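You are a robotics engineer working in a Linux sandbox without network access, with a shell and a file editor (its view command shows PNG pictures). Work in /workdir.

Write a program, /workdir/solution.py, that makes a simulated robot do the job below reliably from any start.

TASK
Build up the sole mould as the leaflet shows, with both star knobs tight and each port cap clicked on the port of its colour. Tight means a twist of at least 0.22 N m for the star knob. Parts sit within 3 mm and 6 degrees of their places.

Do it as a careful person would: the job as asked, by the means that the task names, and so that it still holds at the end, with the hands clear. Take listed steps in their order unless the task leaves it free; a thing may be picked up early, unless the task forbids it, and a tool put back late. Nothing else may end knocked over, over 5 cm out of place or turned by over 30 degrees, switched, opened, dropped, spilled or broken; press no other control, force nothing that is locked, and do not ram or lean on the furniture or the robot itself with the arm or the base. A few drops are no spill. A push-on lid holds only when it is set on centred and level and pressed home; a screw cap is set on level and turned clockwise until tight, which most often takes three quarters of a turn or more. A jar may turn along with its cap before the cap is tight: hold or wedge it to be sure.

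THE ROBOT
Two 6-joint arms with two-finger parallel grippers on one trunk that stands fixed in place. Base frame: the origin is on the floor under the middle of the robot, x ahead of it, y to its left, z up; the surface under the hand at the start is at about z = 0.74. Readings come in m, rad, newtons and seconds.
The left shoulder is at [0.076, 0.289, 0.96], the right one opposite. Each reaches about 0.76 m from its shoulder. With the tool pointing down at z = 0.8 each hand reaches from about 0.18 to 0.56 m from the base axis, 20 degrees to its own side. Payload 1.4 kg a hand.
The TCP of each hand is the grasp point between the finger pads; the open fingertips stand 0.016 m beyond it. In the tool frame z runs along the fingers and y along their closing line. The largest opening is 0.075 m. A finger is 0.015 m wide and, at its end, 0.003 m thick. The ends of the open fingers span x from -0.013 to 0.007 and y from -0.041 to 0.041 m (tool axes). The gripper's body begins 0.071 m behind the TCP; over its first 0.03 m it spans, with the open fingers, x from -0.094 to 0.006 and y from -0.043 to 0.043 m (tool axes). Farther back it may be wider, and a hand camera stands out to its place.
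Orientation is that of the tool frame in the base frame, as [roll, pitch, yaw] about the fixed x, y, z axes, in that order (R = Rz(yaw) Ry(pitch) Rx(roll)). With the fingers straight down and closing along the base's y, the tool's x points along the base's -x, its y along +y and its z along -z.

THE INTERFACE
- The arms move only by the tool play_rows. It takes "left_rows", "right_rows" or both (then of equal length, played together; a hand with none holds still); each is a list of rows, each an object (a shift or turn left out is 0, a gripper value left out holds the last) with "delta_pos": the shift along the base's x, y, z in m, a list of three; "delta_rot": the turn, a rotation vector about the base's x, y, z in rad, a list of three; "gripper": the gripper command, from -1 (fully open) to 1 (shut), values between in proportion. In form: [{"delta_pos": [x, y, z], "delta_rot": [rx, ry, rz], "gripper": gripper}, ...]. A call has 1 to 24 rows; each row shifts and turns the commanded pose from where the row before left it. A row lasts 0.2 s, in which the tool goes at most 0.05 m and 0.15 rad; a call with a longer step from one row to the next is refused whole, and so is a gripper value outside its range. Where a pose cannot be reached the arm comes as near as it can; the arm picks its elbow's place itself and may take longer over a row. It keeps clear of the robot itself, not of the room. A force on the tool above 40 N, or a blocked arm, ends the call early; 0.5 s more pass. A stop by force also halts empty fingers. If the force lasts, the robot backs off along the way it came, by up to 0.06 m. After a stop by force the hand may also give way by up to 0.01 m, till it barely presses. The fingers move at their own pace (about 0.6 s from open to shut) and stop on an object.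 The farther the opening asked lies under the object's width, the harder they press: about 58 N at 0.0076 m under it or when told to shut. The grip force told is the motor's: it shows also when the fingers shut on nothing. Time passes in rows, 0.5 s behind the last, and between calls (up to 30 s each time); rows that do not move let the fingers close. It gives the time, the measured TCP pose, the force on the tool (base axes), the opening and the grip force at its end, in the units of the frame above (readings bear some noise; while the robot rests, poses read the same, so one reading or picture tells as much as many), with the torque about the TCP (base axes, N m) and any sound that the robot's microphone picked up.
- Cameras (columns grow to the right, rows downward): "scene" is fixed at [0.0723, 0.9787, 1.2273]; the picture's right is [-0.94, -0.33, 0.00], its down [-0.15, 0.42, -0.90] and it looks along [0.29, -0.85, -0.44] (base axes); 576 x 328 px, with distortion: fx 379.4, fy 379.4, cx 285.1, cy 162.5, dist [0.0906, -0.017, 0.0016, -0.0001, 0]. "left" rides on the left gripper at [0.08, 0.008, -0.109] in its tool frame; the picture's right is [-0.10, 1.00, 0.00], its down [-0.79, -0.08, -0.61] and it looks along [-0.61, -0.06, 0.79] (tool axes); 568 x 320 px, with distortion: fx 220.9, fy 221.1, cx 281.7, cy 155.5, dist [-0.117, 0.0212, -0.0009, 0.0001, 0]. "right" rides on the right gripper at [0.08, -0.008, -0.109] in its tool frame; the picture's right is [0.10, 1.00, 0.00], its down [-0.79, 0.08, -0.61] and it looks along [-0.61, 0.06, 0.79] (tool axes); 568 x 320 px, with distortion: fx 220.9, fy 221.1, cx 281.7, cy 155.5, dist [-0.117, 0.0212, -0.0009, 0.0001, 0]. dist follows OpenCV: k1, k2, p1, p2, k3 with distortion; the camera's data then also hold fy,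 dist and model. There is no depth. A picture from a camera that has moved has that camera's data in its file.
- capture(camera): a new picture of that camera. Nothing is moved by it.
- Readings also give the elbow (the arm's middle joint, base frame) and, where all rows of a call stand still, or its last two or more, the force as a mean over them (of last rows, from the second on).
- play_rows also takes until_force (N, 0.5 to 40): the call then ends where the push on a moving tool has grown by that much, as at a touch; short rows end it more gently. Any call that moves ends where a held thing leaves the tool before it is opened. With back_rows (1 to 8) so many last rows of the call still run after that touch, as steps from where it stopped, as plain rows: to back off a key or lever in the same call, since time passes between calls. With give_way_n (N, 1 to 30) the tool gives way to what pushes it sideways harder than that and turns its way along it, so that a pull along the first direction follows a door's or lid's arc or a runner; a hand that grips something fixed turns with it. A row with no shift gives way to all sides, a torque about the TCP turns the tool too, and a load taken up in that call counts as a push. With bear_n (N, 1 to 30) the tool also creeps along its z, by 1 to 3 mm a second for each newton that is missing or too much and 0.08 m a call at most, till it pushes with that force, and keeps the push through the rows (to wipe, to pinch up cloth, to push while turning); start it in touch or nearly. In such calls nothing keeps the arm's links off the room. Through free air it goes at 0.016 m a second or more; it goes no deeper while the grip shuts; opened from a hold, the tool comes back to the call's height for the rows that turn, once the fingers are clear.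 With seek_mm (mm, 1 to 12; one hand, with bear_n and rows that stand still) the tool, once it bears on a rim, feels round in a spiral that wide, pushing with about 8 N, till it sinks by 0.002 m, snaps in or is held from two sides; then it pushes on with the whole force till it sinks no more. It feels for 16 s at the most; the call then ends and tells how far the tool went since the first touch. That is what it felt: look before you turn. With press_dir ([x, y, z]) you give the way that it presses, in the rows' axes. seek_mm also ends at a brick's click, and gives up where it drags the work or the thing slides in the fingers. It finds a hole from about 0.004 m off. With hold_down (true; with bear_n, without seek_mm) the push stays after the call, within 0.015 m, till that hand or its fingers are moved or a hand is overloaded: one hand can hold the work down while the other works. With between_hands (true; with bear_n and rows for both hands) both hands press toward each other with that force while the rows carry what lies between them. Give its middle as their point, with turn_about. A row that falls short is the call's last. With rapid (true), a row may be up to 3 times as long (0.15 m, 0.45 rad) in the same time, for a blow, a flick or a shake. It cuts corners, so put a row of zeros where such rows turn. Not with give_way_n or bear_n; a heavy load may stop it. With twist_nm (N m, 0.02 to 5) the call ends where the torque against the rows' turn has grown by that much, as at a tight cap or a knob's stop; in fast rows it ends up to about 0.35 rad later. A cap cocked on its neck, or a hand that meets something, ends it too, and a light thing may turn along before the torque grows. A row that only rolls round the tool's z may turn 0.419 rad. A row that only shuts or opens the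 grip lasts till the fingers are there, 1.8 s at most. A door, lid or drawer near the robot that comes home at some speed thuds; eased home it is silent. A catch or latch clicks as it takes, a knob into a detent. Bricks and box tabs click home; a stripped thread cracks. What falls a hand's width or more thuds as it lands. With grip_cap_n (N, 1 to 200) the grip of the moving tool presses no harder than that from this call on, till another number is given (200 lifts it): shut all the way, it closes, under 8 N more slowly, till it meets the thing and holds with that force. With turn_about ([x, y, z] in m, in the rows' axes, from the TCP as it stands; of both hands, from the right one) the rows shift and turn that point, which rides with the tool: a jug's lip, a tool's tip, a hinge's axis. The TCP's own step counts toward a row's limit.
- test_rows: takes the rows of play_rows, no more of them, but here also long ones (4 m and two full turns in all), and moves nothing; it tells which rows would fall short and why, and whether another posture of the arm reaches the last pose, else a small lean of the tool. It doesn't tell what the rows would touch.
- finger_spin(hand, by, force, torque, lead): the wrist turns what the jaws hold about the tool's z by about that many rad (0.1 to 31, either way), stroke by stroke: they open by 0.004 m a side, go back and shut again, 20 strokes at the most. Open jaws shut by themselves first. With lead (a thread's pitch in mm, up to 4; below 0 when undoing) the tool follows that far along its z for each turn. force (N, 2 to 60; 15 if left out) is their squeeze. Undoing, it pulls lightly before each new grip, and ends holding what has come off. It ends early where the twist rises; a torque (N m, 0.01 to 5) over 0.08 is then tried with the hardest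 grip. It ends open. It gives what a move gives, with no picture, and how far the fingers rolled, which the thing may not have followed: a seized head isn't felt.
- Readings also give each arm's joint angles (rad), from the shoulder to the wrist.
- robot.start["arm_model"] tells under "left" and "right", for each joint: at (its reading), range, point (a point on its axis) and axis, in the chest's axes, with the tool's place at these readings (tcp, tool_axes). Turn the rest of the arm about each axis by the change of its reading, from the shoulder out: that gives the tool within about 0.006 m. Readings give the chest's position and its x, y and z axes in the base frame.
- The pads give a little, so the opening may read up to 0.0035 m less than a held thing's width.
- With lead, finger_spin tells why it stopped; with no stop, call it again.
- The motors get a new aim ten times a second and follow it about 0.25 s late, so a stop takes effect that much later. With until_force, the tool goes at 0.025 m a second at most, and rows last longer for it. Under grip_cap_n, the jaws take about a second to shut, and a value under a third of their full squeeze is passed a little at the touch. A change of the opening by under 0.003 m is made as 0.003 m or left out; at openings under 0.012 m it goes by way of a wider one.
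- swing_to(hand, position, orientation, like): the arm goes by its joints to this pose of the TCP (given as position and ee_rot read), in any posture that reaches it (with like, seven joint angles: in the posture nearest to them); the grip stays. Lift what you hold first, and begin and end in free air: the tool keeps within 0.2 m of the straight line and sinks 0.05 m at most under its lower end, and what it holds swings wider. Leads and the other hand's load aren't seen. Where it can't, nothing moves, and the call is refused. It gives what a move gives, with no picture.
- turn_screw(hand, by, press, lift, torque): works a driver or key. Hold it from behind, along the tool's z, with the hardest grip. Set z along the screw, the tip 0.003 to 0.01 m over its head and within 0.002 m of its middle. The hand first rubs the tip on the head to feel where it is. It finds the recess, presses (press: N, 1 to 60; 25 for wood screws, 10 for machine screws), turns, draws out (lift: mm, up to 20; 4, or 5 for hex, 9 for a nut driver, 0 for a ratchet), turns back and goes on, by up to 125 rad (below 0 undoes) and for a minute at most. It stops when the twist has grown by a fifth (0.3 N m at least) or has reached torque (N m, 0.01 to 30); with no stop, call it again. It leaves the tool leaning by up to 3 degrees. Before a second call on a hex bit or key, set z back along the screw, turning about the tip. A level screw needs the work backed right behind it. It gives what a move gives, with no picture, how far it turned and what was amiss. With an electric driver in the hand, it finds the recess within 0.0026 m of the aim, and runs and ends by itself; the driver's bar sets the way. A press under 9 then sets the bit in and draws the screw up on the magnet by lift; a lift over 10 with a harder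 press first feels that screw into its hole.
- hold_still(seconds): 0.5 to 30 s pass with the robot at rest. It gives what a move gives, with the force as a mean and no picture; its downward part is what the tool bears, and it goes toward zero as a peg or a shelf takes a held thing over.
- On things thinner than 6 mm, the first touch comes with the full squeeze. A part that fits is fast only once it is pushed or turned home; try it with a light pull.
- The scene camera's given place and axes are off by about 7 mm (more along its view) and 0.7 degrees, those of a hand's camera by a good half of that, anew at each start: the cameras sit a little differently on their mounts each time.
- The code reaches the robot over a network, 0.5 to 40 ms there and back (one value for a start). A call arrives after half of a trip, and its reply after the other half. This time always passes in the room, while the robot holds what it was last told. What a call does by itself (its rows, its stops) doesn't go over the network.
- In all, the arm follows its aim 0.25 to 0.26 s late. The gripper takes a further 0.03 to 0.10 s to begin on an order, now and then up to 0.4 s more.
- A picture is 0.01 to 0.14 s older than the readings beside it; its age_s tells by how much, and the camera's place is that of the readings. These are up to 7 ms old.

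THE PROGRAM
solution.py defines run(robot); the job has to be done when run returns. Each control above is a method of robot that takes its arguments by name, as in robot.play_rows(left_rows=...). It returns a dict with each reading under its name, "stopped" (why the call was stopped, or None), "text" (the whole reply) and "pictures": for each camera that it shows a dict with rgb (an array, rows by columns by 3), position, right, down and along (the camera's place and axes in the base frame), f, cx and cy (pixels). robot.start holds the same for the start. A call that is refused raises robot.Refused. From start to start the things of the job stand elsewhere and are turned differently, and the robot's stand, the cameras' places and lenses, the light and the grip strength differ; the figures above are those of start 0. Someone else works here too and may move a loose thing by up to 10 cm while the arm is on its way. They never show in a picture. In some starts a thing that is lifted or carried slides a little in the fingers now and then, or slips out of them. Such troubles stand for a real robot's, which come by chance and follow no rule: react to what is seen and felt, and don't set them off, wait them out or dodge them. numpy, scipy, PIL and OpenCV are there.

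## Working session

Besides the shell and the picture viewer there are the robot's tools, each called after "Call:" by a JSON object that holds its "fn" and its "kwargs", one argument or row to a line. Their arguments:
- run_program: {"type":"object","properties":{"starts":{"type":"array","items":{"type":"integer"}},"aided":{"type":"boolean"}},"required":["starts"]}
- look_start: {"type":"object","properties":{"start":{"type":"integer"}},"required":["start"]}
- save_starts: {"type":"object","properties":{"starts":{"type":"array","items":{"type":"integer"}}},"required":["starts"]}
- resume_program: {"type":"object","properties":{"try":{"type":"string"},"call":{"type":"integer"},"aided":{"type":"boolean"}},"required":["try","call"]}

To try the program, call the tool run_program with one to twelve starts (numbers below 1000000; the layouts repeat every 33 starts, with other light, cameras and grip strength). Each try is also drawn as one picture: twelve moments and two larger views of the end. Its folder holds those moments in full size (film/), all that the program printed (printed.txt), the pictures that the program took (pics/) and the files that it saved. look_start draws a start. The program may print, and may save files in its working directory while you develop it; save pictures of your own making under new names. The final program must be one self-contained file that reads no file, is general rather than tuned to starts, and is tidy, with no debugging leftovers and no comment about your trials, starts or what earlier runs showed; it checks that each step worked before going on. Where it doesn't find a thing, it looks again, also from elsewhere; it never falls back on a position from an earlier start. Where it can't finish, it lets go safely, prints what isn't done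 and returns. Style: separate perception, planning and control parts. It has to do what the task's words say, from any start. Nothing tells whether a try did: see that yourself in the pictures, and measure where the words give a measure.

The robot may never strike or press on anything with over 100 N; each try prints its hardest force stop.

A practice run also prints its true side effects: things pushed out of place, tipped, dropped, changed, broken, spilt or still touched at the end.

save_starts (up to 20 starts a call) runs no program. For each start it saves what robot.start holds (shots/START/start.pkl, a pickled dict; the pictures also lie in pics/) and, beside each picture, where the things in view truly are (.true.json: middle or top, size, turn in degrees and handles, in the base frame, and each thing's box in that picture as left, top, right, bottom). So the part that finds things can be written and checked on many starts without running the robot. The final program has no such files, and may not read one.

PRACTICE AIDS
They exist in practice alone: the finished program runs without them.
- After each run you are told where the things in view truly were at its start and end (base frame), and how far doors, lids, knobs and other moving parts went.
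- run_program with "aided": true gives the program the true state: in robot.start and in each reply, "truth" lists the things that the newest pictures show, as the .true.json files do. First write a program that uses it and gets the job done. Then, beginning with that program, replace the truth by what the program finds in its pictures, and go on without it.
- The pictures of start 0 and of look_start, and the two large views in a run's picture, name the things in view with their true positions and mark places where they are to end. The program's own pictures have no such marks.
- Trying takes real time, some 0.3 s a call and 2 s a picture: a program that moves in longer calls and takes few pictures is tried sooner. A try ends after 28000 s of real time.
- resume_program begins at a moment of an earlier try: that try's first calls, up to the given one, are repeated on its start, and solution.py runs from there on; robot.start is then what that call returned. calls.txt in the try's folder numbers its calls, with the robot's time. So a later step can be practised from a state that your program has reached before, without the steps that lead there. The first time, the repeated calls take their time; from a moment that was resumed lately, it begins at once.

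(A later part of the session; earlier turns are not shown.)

```bash
cd /workdir && cat src/c_mould.py; cat lg.sh nm.sh pv.py kv.py devrun.py
```

```text
BASE_HEIGHT, BOARD_HEIGHT = 22, 8
SOLE = np.array([(26.9, 28.8), (15.2, 27.4), (3.5, 25.7), (-8.2, 23.9), (-20, 22.9), (-31.8, 22.7), (-43.6, 22.3),
                 (-55.4, 21.1), (-66.3, 16.8), (-73.6, 7.8), (-74.8, -3.9), (-69.5, -14.2), (-59.4, -20.2),
                 (-47.8, -22.2), (-36, -22.9), (-24.2, -23.7), (-12.4, -24.7), (-.7, -26), (11.1, -27.6),
                 (22.8, -28.6), (34.6, -28.2), (46.3, -26.1), (57.3, -21.8), (66.7, -14.8), (73.3, -5),
                 (75.5, 6.5), (71.3, 17.3), (61.8, 24.1), (50.5, 27.4), (38.7, 28.8)])
PIN_HOLES = [(x, y) for x in (-80, 80) for y in (-42, 42)]
STUDS = [(-113, 0), (113, 0)]
PORTS = {'red': (-118, -56), 'blue': (118, -56)}
DOWELS = [(-62, 0), (-40, 0), (-18, 0), (12, 0), (34, 3), (60, 3)]
RACK_PINS, RACK_SPRUE, RACK_HEIGHT = [(115, y) for y in (100, 58, 16, -26)], (115, -85), 14


def smooth(outline, n):
    spline = CubicSpline(np.arange(len(outline) + 1), np.vstack([outline, outline[:1]]), bc_type='periodic')
    return spline(np.arange(n) * len(outline) / n)


def base_shape():
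    """The mould base; its origin is the middle of its top, x runs from heel to toe."""
    shape = Shape().prism(box(-135, 135, -75, 75), -20, 0, 6, crease=False).rim(smooth(SOLE, 90), .3, 99)
    for x, y in PIN_HOLES:
        shape.hole(x, y, 5.33, 0)
    for x, y in PORTS.values():
        shape.rim(circle(x, y, 13.72), .45, 99).block(circle(x, y, 4.8, 8), 0, 14)
    for x, y in STUDS:
        shape.block(circle(x, y, 4.3, 8), 0, 48)
    for x, y in DOWELS:
        shape.block(circle(x, y, 3.3, 6), 0, 9)
    return shape


def board_shape(depth, width):
    return Shape().prism(box(-depth / 2, depth / 2, -width / 2, width / 2), -BOARD_HEIGHT, 0, 8, crease=False)


def sole_outline(grown):
    points = smooth(SOLE, 400)
    return points + grown * unit(np.roll(points, -1, 0) - np.roll(points, 1, 0))[:, ::-1] * (1, -1)


def sole_side(side):
    """One long side of the inserts' outline, from heel to toe."""
    points = sole_outline(-.2)
    points = np.roll(points, -points[:, 0].argmin(), 0)
    tip = points[:, 0].argmax()
    return points[:tip + 1] if side < 0 else np.vstack([points[tip:], points[:1]])[::-1]


def resampled(line, step):
    lengths = np.r_[0, np.cumsum(norm(np.diff(line, axis=0)))]
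    at = np.linspace(0, lengths[-1], max(2, round(lengths[-1] / step) + 1))
    return np.c_[np.interp(at, lengths, line[:, 0]), np.interp(at, lengths, line[:, 1])]


def insert_shape(x0, x1, holes):
    """The piece of the sole between two cuts, centred between them."""
    sides = [sole_side(side) for side in (-1, 1)]
    sides = [np.c_[x, np.interp(x, *s.T)] for s in sides for x in [np.linspace(max(x0, s[0, 0]), min(x1, s[-1, 0]), 300)]]
    middle = np.array([(x0 + x1) / 2, 0])
    fine, coarse = (np.vstack([resampled(sides[0], step), resampled(sides[1], step)[::-1]]) - middle for step in (3, 14))
    fine = fine[norm(fine - np.roll(fine, 1, 0)) > .1]
    shape = Shape().rim(fine, 12, 3).rim(fine, 0, 3, -1).block(coarse, 0, 12)
    for x, y, radius in holes:
        shape.hole(x - middle[0], y, radius, 12).hole(x - middle[0], y, radius, 0, -1)
    return shape


def ring_shape(side):
    """The side ring on the base's -y or +y side; its origin lies midway between its holes."""
    points = sole_outline(1.1)
    points = np.roll(points, -np.argmax(points[:, 1] * side < 0), 0)
    curve = resampled(points[points[:, 1] * side > .25], 4)[::-1]
    outline = np.vstack([curve, np.array([(94.9, .25), (94.9, 54.87), (-94.9, 54.87), (-94.9, .25)]) * side]) - (0, 42 * side)
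    shape = Shape().rim(outline, 24, 4).rim(outline, 0, 8, -1)
    steps = np.vstack([(-95 * side, .25 * side), resampled(curve, 16), (95 * side, .25 * side)]) - (0, 42 * side)
    for a, b in zip(steps, steps[1:]):
        shape.block([a, b, (b[0], 13 * side), (a[0], 13 * side)], 0, 24)
    for x in (-80, 80):
        shape.hole(x, 0, 5.5, 24)
    return shape


def plate_shape():
    """The core plate; its origin is the middle of the face that rests on the rings."""
    half = np.array([(95, -55), (95, -15), (127, -15), (127, 15), (95, 15), (95, 55)])
    shape = Shape().rim(np.vstack([half, -half]), 8, 6).rim(np.vstack([half, -half]), 0, 12, -1)
    shape.block(box(-95, 95, -55, 55), 0, 8).block(box(-127, 127, -15, 15), 0, 8).block(SOLE[::3] * .9, -8, 0)
    for x, y, radius in [(*p, 5.5) for p in PIN_HOLES] + [(*p, 4.6) for p in STUDS] + [(50, 0, 6.3)]:
        shape.hole(x, y, radius, 8)
    shape.prism(box(-39.5, 21, -7.7, 7.7), 21.2, 35, 3, crease=False)
    return shape.block(box(-39, -29, -5, 5), 8, 21).block(box(9, 19, -5, 5), 8, 21)


def knob_shape():
    shape, arc = Shape().cylinder(9, 0, 11, (.5, .5)), np.linspace(-75, 75, 6) * DEG
    centres = circle(0, 0, 10, 5)
    outline = np.array([c + 8.15 * np.array([np.cos(k * 72 * DEG + a), np.sin(k * 72 * DEG + a)])
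                        for k, c in enumerate(centres) for a in arc])
    shape.rim(outline, 24.4, 99, 1, False).rim(outline, 11.6, 99, -1, False)
    for centre in centres:
        shape.barrels.append(np.r_[centre, 8, 11.6, 24.4] * MM)
        shape.block(circle(*centre, 8, 8), 11, 25)
    return shape.block(centres, 11, 25).hole(0, 0, 4, 0, -1)


def leaflet_shape():
    """The leaflet on its stand, as steps; its origin is the middle of its lower edge."""
    shape = Shape()
    for k in range(15):
        shape.block(box(10 * k - 4, 170, -216, 216), 0, 20 * k + 22)
    return shape


class Kind:
    """What the parts of one kind have in common.

    symmetry: how many turns about its z axis look alike (0: round). rests: the pitches, in degrees,
    at which it can lie on a level surface. grips: across which faces it is held, as middle, axis of the
    closing line, and width. leeway: how far it may lean when it is let go and still right itself.
    props: how high above the surface it may lie. ends: the heights of the end with a spot in its middle and of
    the plain end, and a radius outside that spot. painted: which of its solids have the paint.
    """

    def __init__(self, shape, paint, symmetry, rests, grips, mass=0., leeway=0, props=(0,), ends=None, slotted=False,
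                 painted=slice(None), bore=0):
        self.shape, self.paint, self.symmetry, self.mass = shape, paint, symmetry, mass
        self.leeway, self.props, self.ends, self.slotted = leeway * DEG, np.array(props) * MM, ends, slotted
        self.rests, self.bore = np.array(rests) * DEG, bore * MM
        lines = {'x': turn(2, np.pi / 2), 'y': np.eye(4), 'z': turn(0, np.pi / 2)}
        self.grips = [(shift(*np.array(middle) * MM) @ lines[axis], width * MM) for middle, axis, width in grips]
        self.corners = np.vstack(shape.corners)
        self.middle = (self.corners.min(0) + self.corners.max(0)) / 2
        self.radius = norm(self.corners - self.middle).max()
        self.body = np.vstack([.7 * corners + .3 * corners.mean(0) for corners in shape.corners[painted]])

    def accepts(self, find, margin=0.):
        return find.paint > .4 and find.share > (.78 if self.paint == 'metal' else .48) + margin

    def resting(self, x, y, level, yaw, pitch):
        """Its pose when it lies with its middle over a point."""
        R = turn(2, yaw) @ turn(1, -pitch)
        middle = apply(R, self.middle)
        return shift(x - middle[0], y - middle[1], level - apply(R, self.corners)[:, 2].min()) @ R

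    def yaws(self, pitch, step):
        """The turns about the vertical that look different at that pitch."""
        repeats = self.symmetry if abs(np.sin(pitch)) < .1 else 1
        return np.arange(0, 2 * np.pi / repeats - 1e-6, step) if repeats else [0.]


def round_grips(width, heights, length=None):
    """Grips across a round part at some heights, and from end to end."""
    return [((0, 0, z), 'y', width) for z in heights] + ([((0, 0, length / 2), 'z', length)] if length else [])


def cap_kind(colour):
    shape = Shape().cylinder(8.85, 0, 23.2, upper=(.6, .6)).hole(0, 0, 4.85, 0, -1)
    return Kind(shape, colour, 0, (0, 90, 180), round_grips(17.7, (13, 17), 23.2), leeway=18, ends=(0, 23.2, 6.8))


KINDS = {
    'heel': Kind(insert_shape(-76.5, -28.5, [(-62, 0, 3.4), (-40, 0, 3.4)]), 'metal', 1, (0,),
                 [((9, 0, 7), 'y', 44.5), ((.7, -1, 7), 'x', 46.5)], slotted=True),
    'waist': Kind(insert_shape(-27.5, 21.5, [(-18, 0, 3.4), (-3, 0, 7.35), (12, 0, 3.4)]), 'metal', 1, (0,),
                  [((0, -.3, 7), 'y', 52), ((0, 0, 7), 'x', 49)], slotted=True, bore=24),
    'toe': Kind(insert_shape(22.5, 76.5, [(34, 3, 3.4), (60, 3, 3.4)]), 'metal', 1, (0,),
                [((-13, .4, 7), 'y', 57), ((-.6, 4, 7), 'x', 52.8)], slotted=True),
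    'vent': Kind(Shape().cylinder(6.95, 0, 13.2, (1, 1), (.5, .5)).rim(circle(0, 0, 3.6, 10), 13.2, 99), 'brass', 0, (0, 90, 180),
                 round_grips(13.8, (4, 7, 10), 13.2), leeway=22, ends=(13.2, 0, 5.2)),
    'pin': Kind(Shape().cylinder(5, 0, 58, (1.3, 2), (1.5, 3)), 'steel', 0, (0, 90), round_grips(10, (34, 44), 58)),
    'outer ring': Kind(ring_shape(-1), 'metal', 1, (0,), [((0, 1.7, 19), 'y', 29.5)], mass=.45),
    'inner ring': Kind(ring_shape(1), 'metal', 1, (0,), [((0, -2, 19), 'y', 30)], mass=.45),
    'plate': Kind(plate_shape(), 'metal', 1, (0,), [((0, 0, 28), 'y', 15.6), ((-9.2, 0, 28), 'x', 60.5)],
                  mass=.6, painted=slice(2), props=(5, 0)),
    'sprue': Kind(Shape().cylinder(5.9, 0, 8, (1.8, 1.8)).cylinder(12, 8, 22).hole(0, 0, 7, 22), 'brass', 0, (0, 50, 90, 180),
                  round_grips(24, (12, 15)) + [((4, 0, 11), 'z', 22)], leeway=8, bore=16),
    'collar': Kind(Shape().cylinder(11.9, 0, 8).hole(0, 0, 4.65, 8).hole(0, 0, 4.65, 0, -1), 'slate', 0, (0, 90),
                   round_grips(24, (5, 6)) + [((8, 0, 4), 'z', 8)], leeway=30, bore=14),
    'knob': Kind(knob_shape(), 'black', 5, (0, 58, 90, 180), [((.95, 0, 18), 'x', 34.1), ((2, 0, 18), 'y', 35), ((3, 0, 12.5), 'z', 25)],
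                 leeway=12, painted=slice(1, None)),
    'red cap': cap_kind('red'),
    'blue cap': cap_kind('blue'),
}
LEAFLET = leaflet_shape()
LANDMARKS = {
    'base': base_shape(),
    'parts board': board_shape(300, 260).block(box(99.5, 131.5, -120, 120), 0, RACK_HEIGHT),
    'plates board': board_shape(310, 270),
}

# The leaflet's steps: the kind of part and its seat on the base, then heights above that seat: where the part
# first touches, below which it is past all rims, and where it is let go.
class Step(namedtuple('Step', 'kind seat entry engaged release')):
    @property
    def fastened(self):
        return self.kind == 'knob' or self.kind.endswith('cap')

    @property
    def hover(self):
        return self.entry + 22 * MM

    @property
    def play(self):
        return 3.5 * MM if self.kind.endswith('cap') else 2.5 * MM if self.fastened else 2.2 * MM


STEPS = [Step(kind, shift(*np.array(seat) * MM), *np.array(heights) * MM) for kind, seat, heights in [
    ('heel', (-52.5, 0, 0), (9, 4, 0)),
    ('waist', (-3, 0, 0), (12, 4.5, 0)),
    ('toe', (49.5, 0, 0), (12, 4.5, 0)),
    ('vent', (-3, 0, 0), (12, 9.5, 6.5)),
    *[('pin', (*hole, -16), (16, 9, 0)) for hole in PIN_HOLES],
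    ('outer ring', (0, -42, 0), (42, 33, 0)),
    ('inner ring', (0, 42, 0), (42, 33, 0)),
    ('plate', (0, 0, 24), (24, 20, 0)),
    ('sprue', (50, 0, 24), (8, 4, 0)),
    *[('collar', (*stud, 32), (16, 10, 0)) for stud in STUDS],
    *[('knob', (*stud, 40), (8, 5, 0)) for stud in STUDS],
    *[(colour + ' cap', (*port, 0), (14, 10, 0)) for colour, port in PORTS.items()]]]
#!/bin/bash
# lg.sh run step [lines] : log of one step
awk -v s="$2" '/ STEP /{on=($3==s)} on' /workdir/runs/$1/log.txt | grep -v "snap$" | sed 's/  */ /g' | cut -c1-${4:-130} | head -${3:-70}
#!/bin/bash
# nm.sh prefix : near misses per run
for r in /workdir/runs/$1*; do echo -n "$(basename $r): "; awk '/ STEP /{s=$3} /fitted False/{f[s]++} /worked down/{w[s]++} /^\[[0-9]*\] (the|a|no|out|missing) /{m=$0; sub(/^\[[0-9]*\] /,"",m); gsub(/the /,"",m); printf "%s:%s; ", s, substr(m,1,28)} /stuck over/{printf "%s:stuck; ",s} /gone/{printf "%s:gone %s; ",s,$3} / tight True/{printf "%s:tight; ",s} /END/{e=$0} END{for(k in f) if(f[k]>1) printf "f%s=%d ",k,f[k]; for(k in w) if(w[k]>1) printf "w%s=%d ",k,w[k]; sub(/.*END/,"",e); print "|" e}' $r/log.txt | cut -c1-420; done
"""pv.py RUN calls... : pictures of those capture calls"""
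from dev import *
import sys,re,os
d=glob.glob('/workdir/runs/'+sys.argv[1])[0]
caps=[int(l.split()[0]) for l in open(d+'/calls.txt') if 'capture' in l]
pics=sorted([f for f in glob.glob(d+'/pics/*.png') if not os.path.basename(f).startswith('000')],key=lambda f:int(os.path.basename(f).split('_')[0]))
print(len(caps),len(pics)); ims=[]
for n in sys.argv[2:]:
    f=pics[caps.index(int(n))]; im=cv2.imread(f)[:,:,::-1].copy(); cv2.putText(im,n+' '+os.path.basename(f),(2,14),0,.5,(255,255,0),1); ims.append(im)
save(grid(ims,3 if len(ims)>4 else 2))
from dev import *
import sys
def kept(run):
    f=open(glob.glob(f'/workdir/runs/{run}*')[0]+'/kept.pkl','rb'); out=[]
    while True:
        try: out.append(pickle.load(f))
        except EOFError: return out
def scene(run): return pickle.load(open(glob.glob(f'/workdir/runs/{run}*')[0]+'/scene.pkl','rb'))
if __name__=='__main__':
    K=kept(sys.argv[1])
    if len(sys.argv)==2: print([(k[0],k[1],k[2]) for k in K])
    else:
        ims=[]; full='f' in sys.argv; bare='b' in sys.argv
        for n,tag,name,V,T in K:
            if str(n) in sys.argv[2:]:
                kind=KINDS[name]
                for v in V:
                    items=[] if bare else [(kind.shape,T)]
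                    if full: ims.append(overlay(v,items,1))
                    else: ims.append(zoom(v,apply(T,kind.middle),max(.022,kind.radius*1.4),300,items))
                    cv2.putText(ims[-1],f'{n} {tag}',(2,28),0,.45,(255,255,0),1)
        save(grid(ims,2 if full else 4))
"""Dev harness: logs calls and kept views."""
import sys,pickle,time,traceback,os,glob,re
os.environ['OMP_NUM_THREADS']=os.environ['OPENBLAS_NUM_THREADS']='1'
from sol import *
cv2.setNumThreads(1); Find.__new__.__defaults__=(0,); Grasp.__new__.__defaults__=(.075,)
np.set_printoptions(precision=1,suppress=True,linewidth=200)
TN={'heel':'heel insert','waist':'waist insert','toe':'toe insert','vent':'vent plug','pin':'guide pin','outer ring':'outer side ring','inner ring':'inner side ring','plate':'core plate','sprue':'sprue bush','collar':'clamp collar','knob':'star knob','red cap':'red port cap','blue cap':'blue port cap'}
class Spy:
    def __init__(s,r): s.r=r; s.start=r.start; s.Refused=r.Refused; s.f=open('texts.txt','w'); s.n=0; s.truth=None; s.last=None
    def __getattr__(s,name):
        def f(**k):
            out=getattr(s.r,name)(**k); s.n+=1; s.truth=out.get('truth',s.truth)
            if name!='capture':
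                s.last=out; h=k.get('hand') or ('left' if 'left_rows' in k else 'right')
                t=out['text']; t=' '.join(l for l in t.split('\n') if not l.startswith(('left_','right_','chest','clock','left joints allow','right joints allow')))
                s.f.write(f"{s.n} {name} {[(a,len(b) if a.endswith('rows') else b) for a,b in k.items()]} {out.get('stopped')} F{out.get(h+'_wrist_force')} M{out.get(h+'_moment')} w{out.get(h+'_grip_width')} | {t[:400]}\n"); s.f.flush()
            return out
        return f
class DevJob(Job):
    def __init__(s,robot,resume=None):
        s.spy=Spy(robot); s.spy.note=s.note; sys.modules['sol'].print=lambda t: s.note(t.replace('Trying anew: ',''),*([] if isinstance(sys.exc_info()[1],Trouble) else ['FAULT',traceback.format_exc()[-500:]])); s.out=open('log.txt','w'); s.k=open('kept.pkl','wb')
        if resume is None: Job.__init__(s,s.spy); return
        run,n=resume; d=pickle.load(open(glob.glob(f'/workdir/runs/{run}*')[0]+f'/snap{n}.pkl','rb'))
        s.__dict__.update(d); s.spy.n=n; s.arms={h:Arm(s.spy,h,s.scene.calibration) for h in HANDS}
        for p in s.scene.parts: p.kind=KINDS[p.name]; p.grasp=None
        s.scene.mishaps=[]; s.scene.voids=[]
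        s.to_do=STEPS[sum(p.seat is not None for p in s.scene.parts):]; s.survey=lambda:None
        s.done=defaultdict(list)
        for p in s.scene.parts:
            if p.seat is not None and p.name!=s.to_do[0].kind: s.done[p.name].append((p,min((x for x in STEPS if x.kind==p.name),key=lambda x:norm(x.seat[:2,3]-p.seat[:2,3]))))
    def note(s,*w): print(f'[{s.spy.n}]',*w,file=s.out,flush=True)
    def keep(s,*t): pickle.dump((s.spy.n,*t),s.k); s.k.flush()
    def snap(s,name=None):
        if name: pickle.dump(s.scene,open(name+'.pkl','wb'))
        else: pickle.dump({k:v for k,v in s.__dict__.items() if k not in('spy','out','k','arms','survey','done','to_do')},open(f'snap{s.spy.n}.pkl','wb')); s.note('snap')
    def check_grasp(s,part,*a):
        g0=part.grasp; r=Job.check_grasp(s,part,*a); tr=s.spy.truth
        if tr:
            tr=tr['things'] if isinstance(tr,dict) else tr; T=s.held_pose(part); m=apply(T,part.kind.middle)
            c=[t for t in tr if t['name']==TN[part.name] and norm(t['centre']-m)<.04]; b=[t for t in tr if t['name']=='mould base']
            if b: s.spy.true_base=flat(*b[0]['centre'][:2],.762,b[0]['yaw']*DEG)
            B=s.spy.__dict__.get('true_base')
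            if c and B is not None:
                t=min(c,key=lambda t:norm(t['centre']-m)); x=apply(s.scene.base@inv(B),t['centre'])
                s.note('      true-est (tool axes)',s.arms[part.hand].tool[:3,:3].T@(x-m)*1e3,'tilt',t['tilt'],'est',round(lean_of(T)/DEG,1))
                s.keep('truth',part.name,[],dict(g0=tuple(g0),doubt=a,centre=x,t=t,dyaw=yaw_of(s.scene.base@inv(B))))
        return r
    def install(s,part,step):
        s.snap(); s.note('STEP',[k for k,x in enumerate(STEPS) if x is step][0],step.kind,'t',s.spy.last and s.spy.last['clock'])
        Job.install(s,part,step); s.truly(step.kind)
    def truly(s,name):
        if not s.spy.truth: return
        s.spy.capture(camera='scene'); tr=s.spy.truth
        tr=tr['things'] if isinstance(tr,dict) else tr
        b=[t for t in tr if t['name']=='mould base']
        if not b: return
        B=flat(*b[0]['centre'][:2],.762,b[0]['yaw']*DEG)
        for t in tr:
            x=apply(inv(B),t['centre'])*1e3
            if t['name']==TN[name] and abs(x[0])<140 and abs(x[1])<80: s.note('  TRUE',name,x,'z',(np.array(t['foot_top_z'])-.762)*1e3,'tilt',t['tilt'],'yaw',t['yaw']-b[0]['yaw'])
def guarded(job,f):
    try: f()
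    except Exception: job.note(traceback.format_exc()[-700:]); print('EXC')
    job.snap('scene')
def full(robot,resume=None,steps=None):
    job=DevJob(robot,resume); t=time.time()
    if steps: job.to_do=job.to_do[:steps]
    for stage in (job.build,job.stand_clear):
        try: stage()
        except Exception as e: job.note(traceback.format_exc()[-900:]); print('STOP',repr(e)[:100])
    job.note('END',[s.kind for s in job.to_do],'real',round(time.time()-t),'cpu',round(time.process_time()),'MB',__import__('resource').getrusage(0).ru_maxrss//1024); print('left',len(job.to_do)); job.snap('scene')
```

```bash
cd /workdir && cat src/e_scene.py | head -330
```

```text
# Ranges of log(red / green), log(blue / green) and log(green), all relative to the table's colour.
# A fourth range, where there is one, tells yellow from brown.
PAINTS = {
    'metal': [(-.04, .08), (-.04, .08), (-1., .8)],
    'steel': [(-.04, .2), (-.27, .08), (-1.1, .5)],
    'brass': [(.04, .4), (-1.6, -.3), (-1.7, .5), (-3, -.2)],
    'slate': [(-.11, -.01), (.05, .17), (-1.3, -.4)],
    'black': [(-.06, .09), (-.06, .09), (-3, -.7)],
    'red': [(.65, 2.5), (-.5, .4), (-3, 0)],
    'blue': [(-2, -.35), (.33, 1.5), (-2, .2)],
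    'wood': [(.12, .45), (-.42, -.12), (-1.5, .2)],
    'table': [(-.04, .04), (-.04, .04), (-.3, .3)],
    'paper': [(.02, .09), (-.12, -.025), (-.5, .4)],
}


def likeness(colours, paint):
    """How well colours, taken relative to the table's, match a paint: from 0 to 1."""
    red, green, blue = np.moveaxis(np.log(colours + .02), -1, 0)
    values = red - green, blue - green, green, 3 * red + 2 * blue - 5 * green
    return np.exp(-.5 * sum(((value - np.clip(value, low, high)) / min((high - low) / 4, .1)) ** 2
                            for value, (low, high) in zip(values, PAINTS[paint])))


def slots(colours):
    """How much a top view shows thin dark lines on a lighter ground: from 0 to 1."""
    grey = colours[..., 1]
    ground = cv2.morphologyEx(grey, cv2.MORPH_CLOSE, np.ones((3, 3)))
    return np.clip(6 * (1 - grey / (ground + .02)) - .4, 0, 1)


def end_evidence(view, kind, T, blockers):
    """How clearly a picture shows the spotted and the plain end of a round part where pose T has them: 1 at best."""
    spotted, plain, radius = kind.ends
    evidence = 0
    for z, other, sign in ((spotted, plain, 1), (plain, spotted, -1)):
        points = apply(T, np.c_[np.vstack([circle(0, 0, 1.2, 4), circle(0, 0, radius, 12)]), np.full(16, z)] * MM)
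        away = view.camera[:3, 3] - points[0]
        sharpness = np.sign(z - other) * (T[:3, 2] @ away) / norm(away) ** 2 * radius * MM * view.focal[0]
        if sharpness > 2 and view.shows(points, blockers).mean() > .85:
            colours = np.log(view.sample(view.rgb, view.project(points)[None])[0] + 12.)
            unlike = norm(colours[:4].mean(0) - np.median(colours[4:], 0))
            evidence += sign * np.clip(unlike / .3 - 1, -1, 1) * min(1, (sharpness - 2) / 2.5)
    return evidence


def rod_evidence(view, T, blockers):
    """How clearly a picture shows a smooth stripe where pose T has a lying pin, and none beyond its ends: 1 at best."""
    axis = apply(T, np.outer(np.arange(-18, 77, 1.25), (0, 0, MM)))
    across = unit(np.cross(T[:3, 2], view.camera[:3, 3] - axis))[:, None] * np.arange(-6.25, 6.3, 1.25)[:, None] * MM
    grey = np.log(view.sample(view.rgb, view.project(axis[:, None] + across)).mean(2) + 12)
    lengthwise, crosswise = ((slope ** 2).mean(1).reshape(-1, 4).mean(1) for slope in np.gradient(grey))
    stripe = np.clip((crosswise - 3 * lengthwise) / (crosswise + lengthwise + .002), 0, 1)
    shown = view.shows(axis[2::4], blockers)
    inner = stripe[4:-4][shown[4:-4]]
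    if len(inner) > 5:
        yield max(0, inner.mean() - max((stripe * shown)[:3].mean(), (stripe * shown)[-3:].mean()))


def barrel_is_broken(view, T):
    """Whether a picture shows a sharp step along a held pin in pose T; away from the fingers a true barrel is smooth."""
    eye = apply(inv(T), view.camera[:3, 3])
    margin = 6 + 5 * min(3, abs(eye[2] - 29 * MM) / norm(eye[:2]))
    axis = apply(T, np.outer(np.arange(margin, 58 - margin, .5), (0, 0, MM)))
    across = unit(np.cross(T[:3, 2], view.camera[:3, 3] - axis))[:, None] * np.linspace(-1.5, 1.5, 5)[:, None] * MM
    colours = np.log(view.sample(view.rgb, view.project(axis[:, None] + across)).mean(1) + 12)
    shown = view.shows(axis, view.blockers) & (norm(axis - view.tool[:3, 3]) > 18 * MM)
    return (norm(colours[4:] - colours[:-4]) * shown[4:] * shown[:-4]).max() > .4


def grid_points(x0, x1, y0, y1, step, z=0.):
    return np.dstack(np.meshgrid(np.arange(x0, x1 + step / 2, step), np.arange(y0, y1 + step / 2, step), z)).reshape(-1, 3)


def outline_template(kind, yaw):
    """Points and weights that match the edge field and the paint of a part lying flat in a top view."""
    T = kind.resting(0, 0, 0, yaw, 0)
    points, tangents = kind.shape.outline(apply(inv(T), (0, 0, 1)))
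    edges = np.c_[-doubled((tangents @ T[:3, :3].T)[:, :2]), np.zeros(len(points))] / len(points)
    return apply(T, np.vstack([points, kind.body])), np.vstack([edges, [(0, 0, .2 / len(kind.body))] * len(kind.body)])


def doubt_about(T, point, mm, degrees):
    """A doubt given in the base's axes about a point of a body, as the covariance of the body's twist."""
    A = adjoint(inv(T) @ shift(*apply(T, point)))
    return A @ spread(np.array(mm), np.array(degrees)) @ A.T


class Relief:
    """The height of some bodies above each place of the table."""
    CORNER, STEP, CELLS = np.array([-.2, -.8]), 2 * MM, (900, 600)

    def __init__(self, bodies):
        self.height = np.full(self.CELLS, TABLE, np.float32)
        for shape, T in bodies:
            for corners in shape.corners:
                points = apply(T, corners)
                cells = np.clip((points[:, :2] - self.CORNER) / self.STEP, 0, np.array(self.CELLS[::-1]) - 1)
                low, high = cells.min(0).astype(int), cells.max(0).astype(int) + 2
                patch = self.height[low[1]:high[1], low[0]:high[0]]
                layer = np.zeros_like(patch)
                cv2.fillConvexPoly(layer, cv2.convexHull(np.int32((cells - low) * 16)), float(points[:, 2].max()), shift=4)
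                np.maximum(patch, layer, out=patch)

    def widened(self, margin):
        n = 2 * round(abs(margin) / self.STEP) + 1
        wider = copy.copy(self)
        wider.height = (cv2.dilate if margin > 0 else cv2.erode)(self.height, cv2.getStructuringElement(cv2.MORPH_ELLIPSE, (n, n)))
        return wider

    def at(self, points):
        x, y = (np.clip((points[..., k] - self.CORNER[k]) / self.STEP + .5, 0, self.CELLS[1 - k] - 1).astype(np.int32)
                for k in (0, 1))
        return self.height[y, x]

    def clearance(self, poses, points):
        """For each pose, the least height of some points of that frame above the relief."""
        points = np.float32(np.c_[points, np.ones(len(points))])
        least = [np.zeros(0)]
        for k in range(0, len(poses), 400):
            placed = (np.float32(poses[k:k + 400, :3]) @ points.T).transpose(0, 2, 1)
            least.append((placed[..., 2] - self.at(placed)).min(1))
        return np.concatenate(least)

    def bears(self, kind, T, margin):
        """Whether a part in that pose lies on the relief, neither in it nor above it, if its place may be off by a margin."""
        corners = apply(T, kind.corners)
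        heights = self.at(corners + np.c_[circle(0, 0, margin, 8), np.zeros(8)][:, None])
        gap = corners[:, 2] - heights
        return gap.min() < kind.props[0] + 3 * MM and gap.max(0).min() > (-9 if kind.radius > .02 else -3) * MM

    def levels(self, points):
        """The heights under some points, the most frequent first, without the rare ones."""
        heights, counts = np.unique(self.at(points), return_counts=True)
        return [float(heights[k]) for k in np.argsort(-counts)[:3] if counts[k] > .04 * len(points)]


class Part:
    """One part of the mould. Its pose is None while it is not known; once seated it follows the base."""

    def __init__(self, kind):
        self.name, self.kind = kind, KINDS[kind]
        self.pose = self.spot = self.seat = self.hand = self.grasp = None
        self.down = None        # the way of its weight in the tool frame when it was last seen held

    @property
    def loose(self):
        return self.pose is not None and self.seat is None and not self.hand

    @property
    def missing(self):
        return self.pose is None and self.seat is None and not self.hand

    def lay(self, T):
        self.pose, self.spot = T, apply(T, self.kind.middle)


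class Probe:
    """Scores many places of a part at once against one picture, by its edges and its paint."""

    def __init__(self, view, kind, point, surroundings):
        self.view, self.kind, self.blockers = view, kind, view.blockers + surroundings
        reach = np.array(list(itertools.product((-1, 1), repeat=3))) * (kind.radius + .015)
        image, self.corner = view.crop(view.project(point + reach), 2)
        self.paint = np.float32(likeness(image / view.white, kind.paint))

    def scores(self, T, shifts):
        edges = Edges(self.view, self.kind.shape, T, self.blockers)
        body = apply(T, self.kind.body[::1 + len(self.kind.body) // 14])
        body = body[self.view.shows(body, self.blockers)]
        if not len(body):
            return np.zeros(len(shifts))
        paint = View.sample(self.paint, self.view.project(body + shifts[:, None]) - self.corner).mean(1)
        return (edges.agreement(np.c_[shifts @ T[:3, :3], 0 * shifts], 1.2) - .2 * len(edges.points)) * paint


SLIDE = np.r_[np.full(3, 6 * MM), np.array([2, 8, 2]) * DEG]       # how far a part may slide in the fingers
Find = namedtuple('Find', 'score pose share paint contrast ends')


class Scene:
    """What is known of the table, and how that is read from the hand cameras' pictures."""
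    REGION = (.14, .78, -.46, .8)

    def __init__(self, calibration, kinds):
        self.calibration, self.parts = calibration, [Part(kind) for kind in kinds]
        self.leaflet, self.table, self.whites = None, None, {}
        self.hints = {}     # by kind of part: places and yaws at which a closer look may find a missing one
        self.mishaps = []   # tool poses at which the present step has gone wrong
        self.voids = []     # places at which the fingers have closed on nothing

    @property
    def base(self):
        return self.calibration.mark('base')

    def pose_of(self, part):
        return part.pose if part.seat is None else self.base @ part.seat

    def fixtures(self, but=None):
        marks = [(LANDMARKS[name], self.calibration.mark(name)) for name in self.calibration.marks]
        return marks + [(p.kind.shape, self.pose_of(p)) for p in self.parts if p.seat is not None and p is not but]

    def bodies(self, but=None):
        return self.fixtures(but) + [(p.kind.shape, p.pose) for p in self.parts if p.loose and p is not but]

    def relief(self, but=None):
        return Relief(self.bodies(but) + [(PLATFORM, np.eye(4))] + [(LEAFLET, self.leaflet)] * (self.leaflet is not None))

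    def surroundings(self, point, radius, but=None):
        """The solids near a point that may hide something there."""
        pieces = []
        for shape, T in self.bodies(but):
            pieces += [planes @ inv(T) + (0, 0, 0, .3 * MM) for planes in shape.solids.pieces
                       if (planes @ np.r_[apply(inv(T), point), 1]).max() < radius + .05]
        return Solids(pieces)

    def locate(self, views):
        for view in views:
            self.calibration.locate(view)
            view.white = self.whites.get(view.hand)

    # ---- the landmarks, and the calibration that they give -----------------------------

    def calibrate(self, views):
        """Finds the landmarks, and from them where the cameras truly were. Tells whether the mould base is in sight."""
        self.calibration.sightings.clear()
        self.locate(views)
        for hand in HANDS:
            self.sight_fingers([v for v in views if v.hand == hand])
        self.calibration.solve(2, robust=False)
        self.locate(views)
        if not self.find_base(views):
            return False
        self.whites = {hand: self.table_colour([v for v in views if v.hand == hand]) for hand in HANDS}
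        self.locate(views)
        self.find_boards(views)
        for _ in range(3):
            del self.calibration.sightings[len(HANDS):]
            for view, name in itertools.product(views, LANDMARKS):
                fit = fit_pose([view], LANDMARKS[name], self.calibration.mark(name), spread(2, .5), reaches=(5, 3, 2, 1.5))
                if fit.hits > max(20, .4 * fit.edges):
                    self.calibration.add(view, name, fit)
            self.calibration.solve(3)
            self.locate(views)
        self.calibration.carry_on(0)
        self.find_leaflet(views)
        self.find_table(views)
        return True

    def sight_fingers(self, views):
        """The fingers stay put in a hand's pictures, while all else changes."""
        view = copy.copy(views[0])
        view.rgb = np.sort([v.rgb for v in views], 0)[int(.8 * len(views))]
        shape, doubt = gripper_shape(view.width), self.calibration.doubt_of(view, 'fingers')
        T = search_pose([view], shape, view.tool, doubt, own_gripper=False)
        self.calibration.add(view, 'fingers', fit_pose([view], shape, T, doubt, own_gripper=False))

    @staticmethod
    def table_colour(views):
        colours = []
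        for view in views:
            colour, quality = view.look_at(grid_points(.25, .65, -.35, .6, .01, TABLE)[None])
            colour = colour[quality > 0]
            if len(colour):
                colours.append(np.median(colour[colour[:, 1] >= np.percentile(colour[:, 1], 70)], 0))
        return np.median(colours, 0)

    @staticmethod
    def base_fits(view):
        """Good fits of the base that start from a red and a blue spot at the ports' distance."""
        red, green, blue = np.moveaxis(view.rgb.astype(float), 2, 0)
        spots = []
        for mask in ((red > 1.9 * green) & (red > 1.6 * blue) & (red > 60), (blue > 2 * red) & (blue > 1.4 * green) & (blue > 60)):
            _, _, stats, middles = cv2.connectedComponentsWithStats(mask.astype(np.uint8))
            spots.append([m for m, area in zip(middles[1:], stats[1:, 4]) if 15 <= area <= 1500])
        for pair in itertools.product(*spots):
            a, b = view.on_plane(pair, TABLE + BASE_HEIGHT * MM)
            if abs(norm(b - a) / norm(np.subtract(*PORTS.values()) * MM) - 1) < .15:
                T = flat(*(a + b) / 2, np.arctan2(*(b - a)[1::-1])) @ shift(y=-PORTS['red'][1] * MM)
                T = search_pose([view], LANDMARKS['base'], T, spread(np.array([4, 4, 12]), np.array([3, 3, 1.5])))
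                fit = fit_pose([view], LANDMARKS['base'], T, spread(20, 5), reaches=(6, 4, 3, 2, 1.5))
                if fit.hits > max(80, .75 * fit.edges):
                    yield fit

    def find_base(self, views):
        calibration, shape = self.calibration, LANDMARKS['base']
        fits = {view: fit for view in views for fit in self.base_fits(view)}
        if not fits:
            return False
        best = max(fits.values(), key=lambda fit: fit.hits).pose
        calibration.marks['base'] = flat(*best[:2, 3], TABLE + BASE_HEIGHT * MM, yaw_of(best))
        for view, fit in fits.items():
            calibration.add(view, 'base', fit)
        calibration.solve(3, robust=False)
        calibration.solve(2)
        shown = {view: len(Edges(view, shape, self.base, view.blockers).points) for view in views if view not in fits}
        for view in sorted((v for v in shown if shown[v] >= 40), key=shown.get, reverse=True):
            calibration.locate(view)
            doubt = calibration.doubt_of(view, 'base')
            T = search_pose([view], shape, self.base, doubt) if np.trace(doubt[:3, :3]) > (2 * MM) ** 2 else self.base
            fit = fit_pose([view], shape, T, 4 * doubt + spread(1, .3), reaches=(5, 3, 2, 1.5))
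            if fit.hits > max(30, .6 * fit.edges):
                calibration.add(view, 'base', fit)
                calibration.solve(1)
        calibration.solve(3)
        return True

    def find_boards(self, views):
        top = TopView(views, self.REGION, TABLE + BOARD_HEIGHT * MM, 4 * MM)
        channels = top.mean(lambda c: (likeness(c, 'wood')[..., None] > .7) * (c[..., :1] > (0, .75)), 2)
        for name, has_rack in (('parts board', True), ('plates board', False)):
            x, y, _ = LANDMARKS[name].corners[0].max(0)
            points = grid_points(-x - .026, x + .026, -y - .026, y + .026, top.step)
            inside = (abs(points[:, :2]) < (x, y)).all(1)
            weights = np.c_[np.where(inside, 1, -2), 4 * has_rack * inside * (abs(points[:, 0] - RACK_SPRUE[0] * MM) < .015)]
            score, yaw = top.match(channels, lambda a: (apply(turn(2, a), points), weights),
                                   np.arange(-90, 270 if has_rack else 90, 2) * DEG)
            T = top.peaks(score, yaw, 1, .1)[0][1]
            doubt = doubt_about(T, (0, 0, 0), (8, 8, .01), (.01, .01, 2))
            T = search_pose(views, LANDMARKS[name], T, doubt, blurs=(3, 2))
            T = fit_pose(views, LANDMARKS[name], T, doubt, reaches=(5, 4, 3, 2)).pose
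            self.calibration.marks[name] = flat(*T[:2, 3], top.corner[2], yaw_of(T))
            channels[(abs(apply(inv(T), top.points)[..., :2]) < (x + .02, y + .02)).all(-1)] = 0

    def find_leaflet(self, views):
        top = TopView(views, (.4, .85, *self.REGION[2:]), TABLE, 4 * MM)
        points = grid_points(-.03, .03, -.24, .24, top.step)
        weights = np.where((points[:, :1] > 0) & (abs(points[:, 1:2]) < .21), 1., -1.)
```

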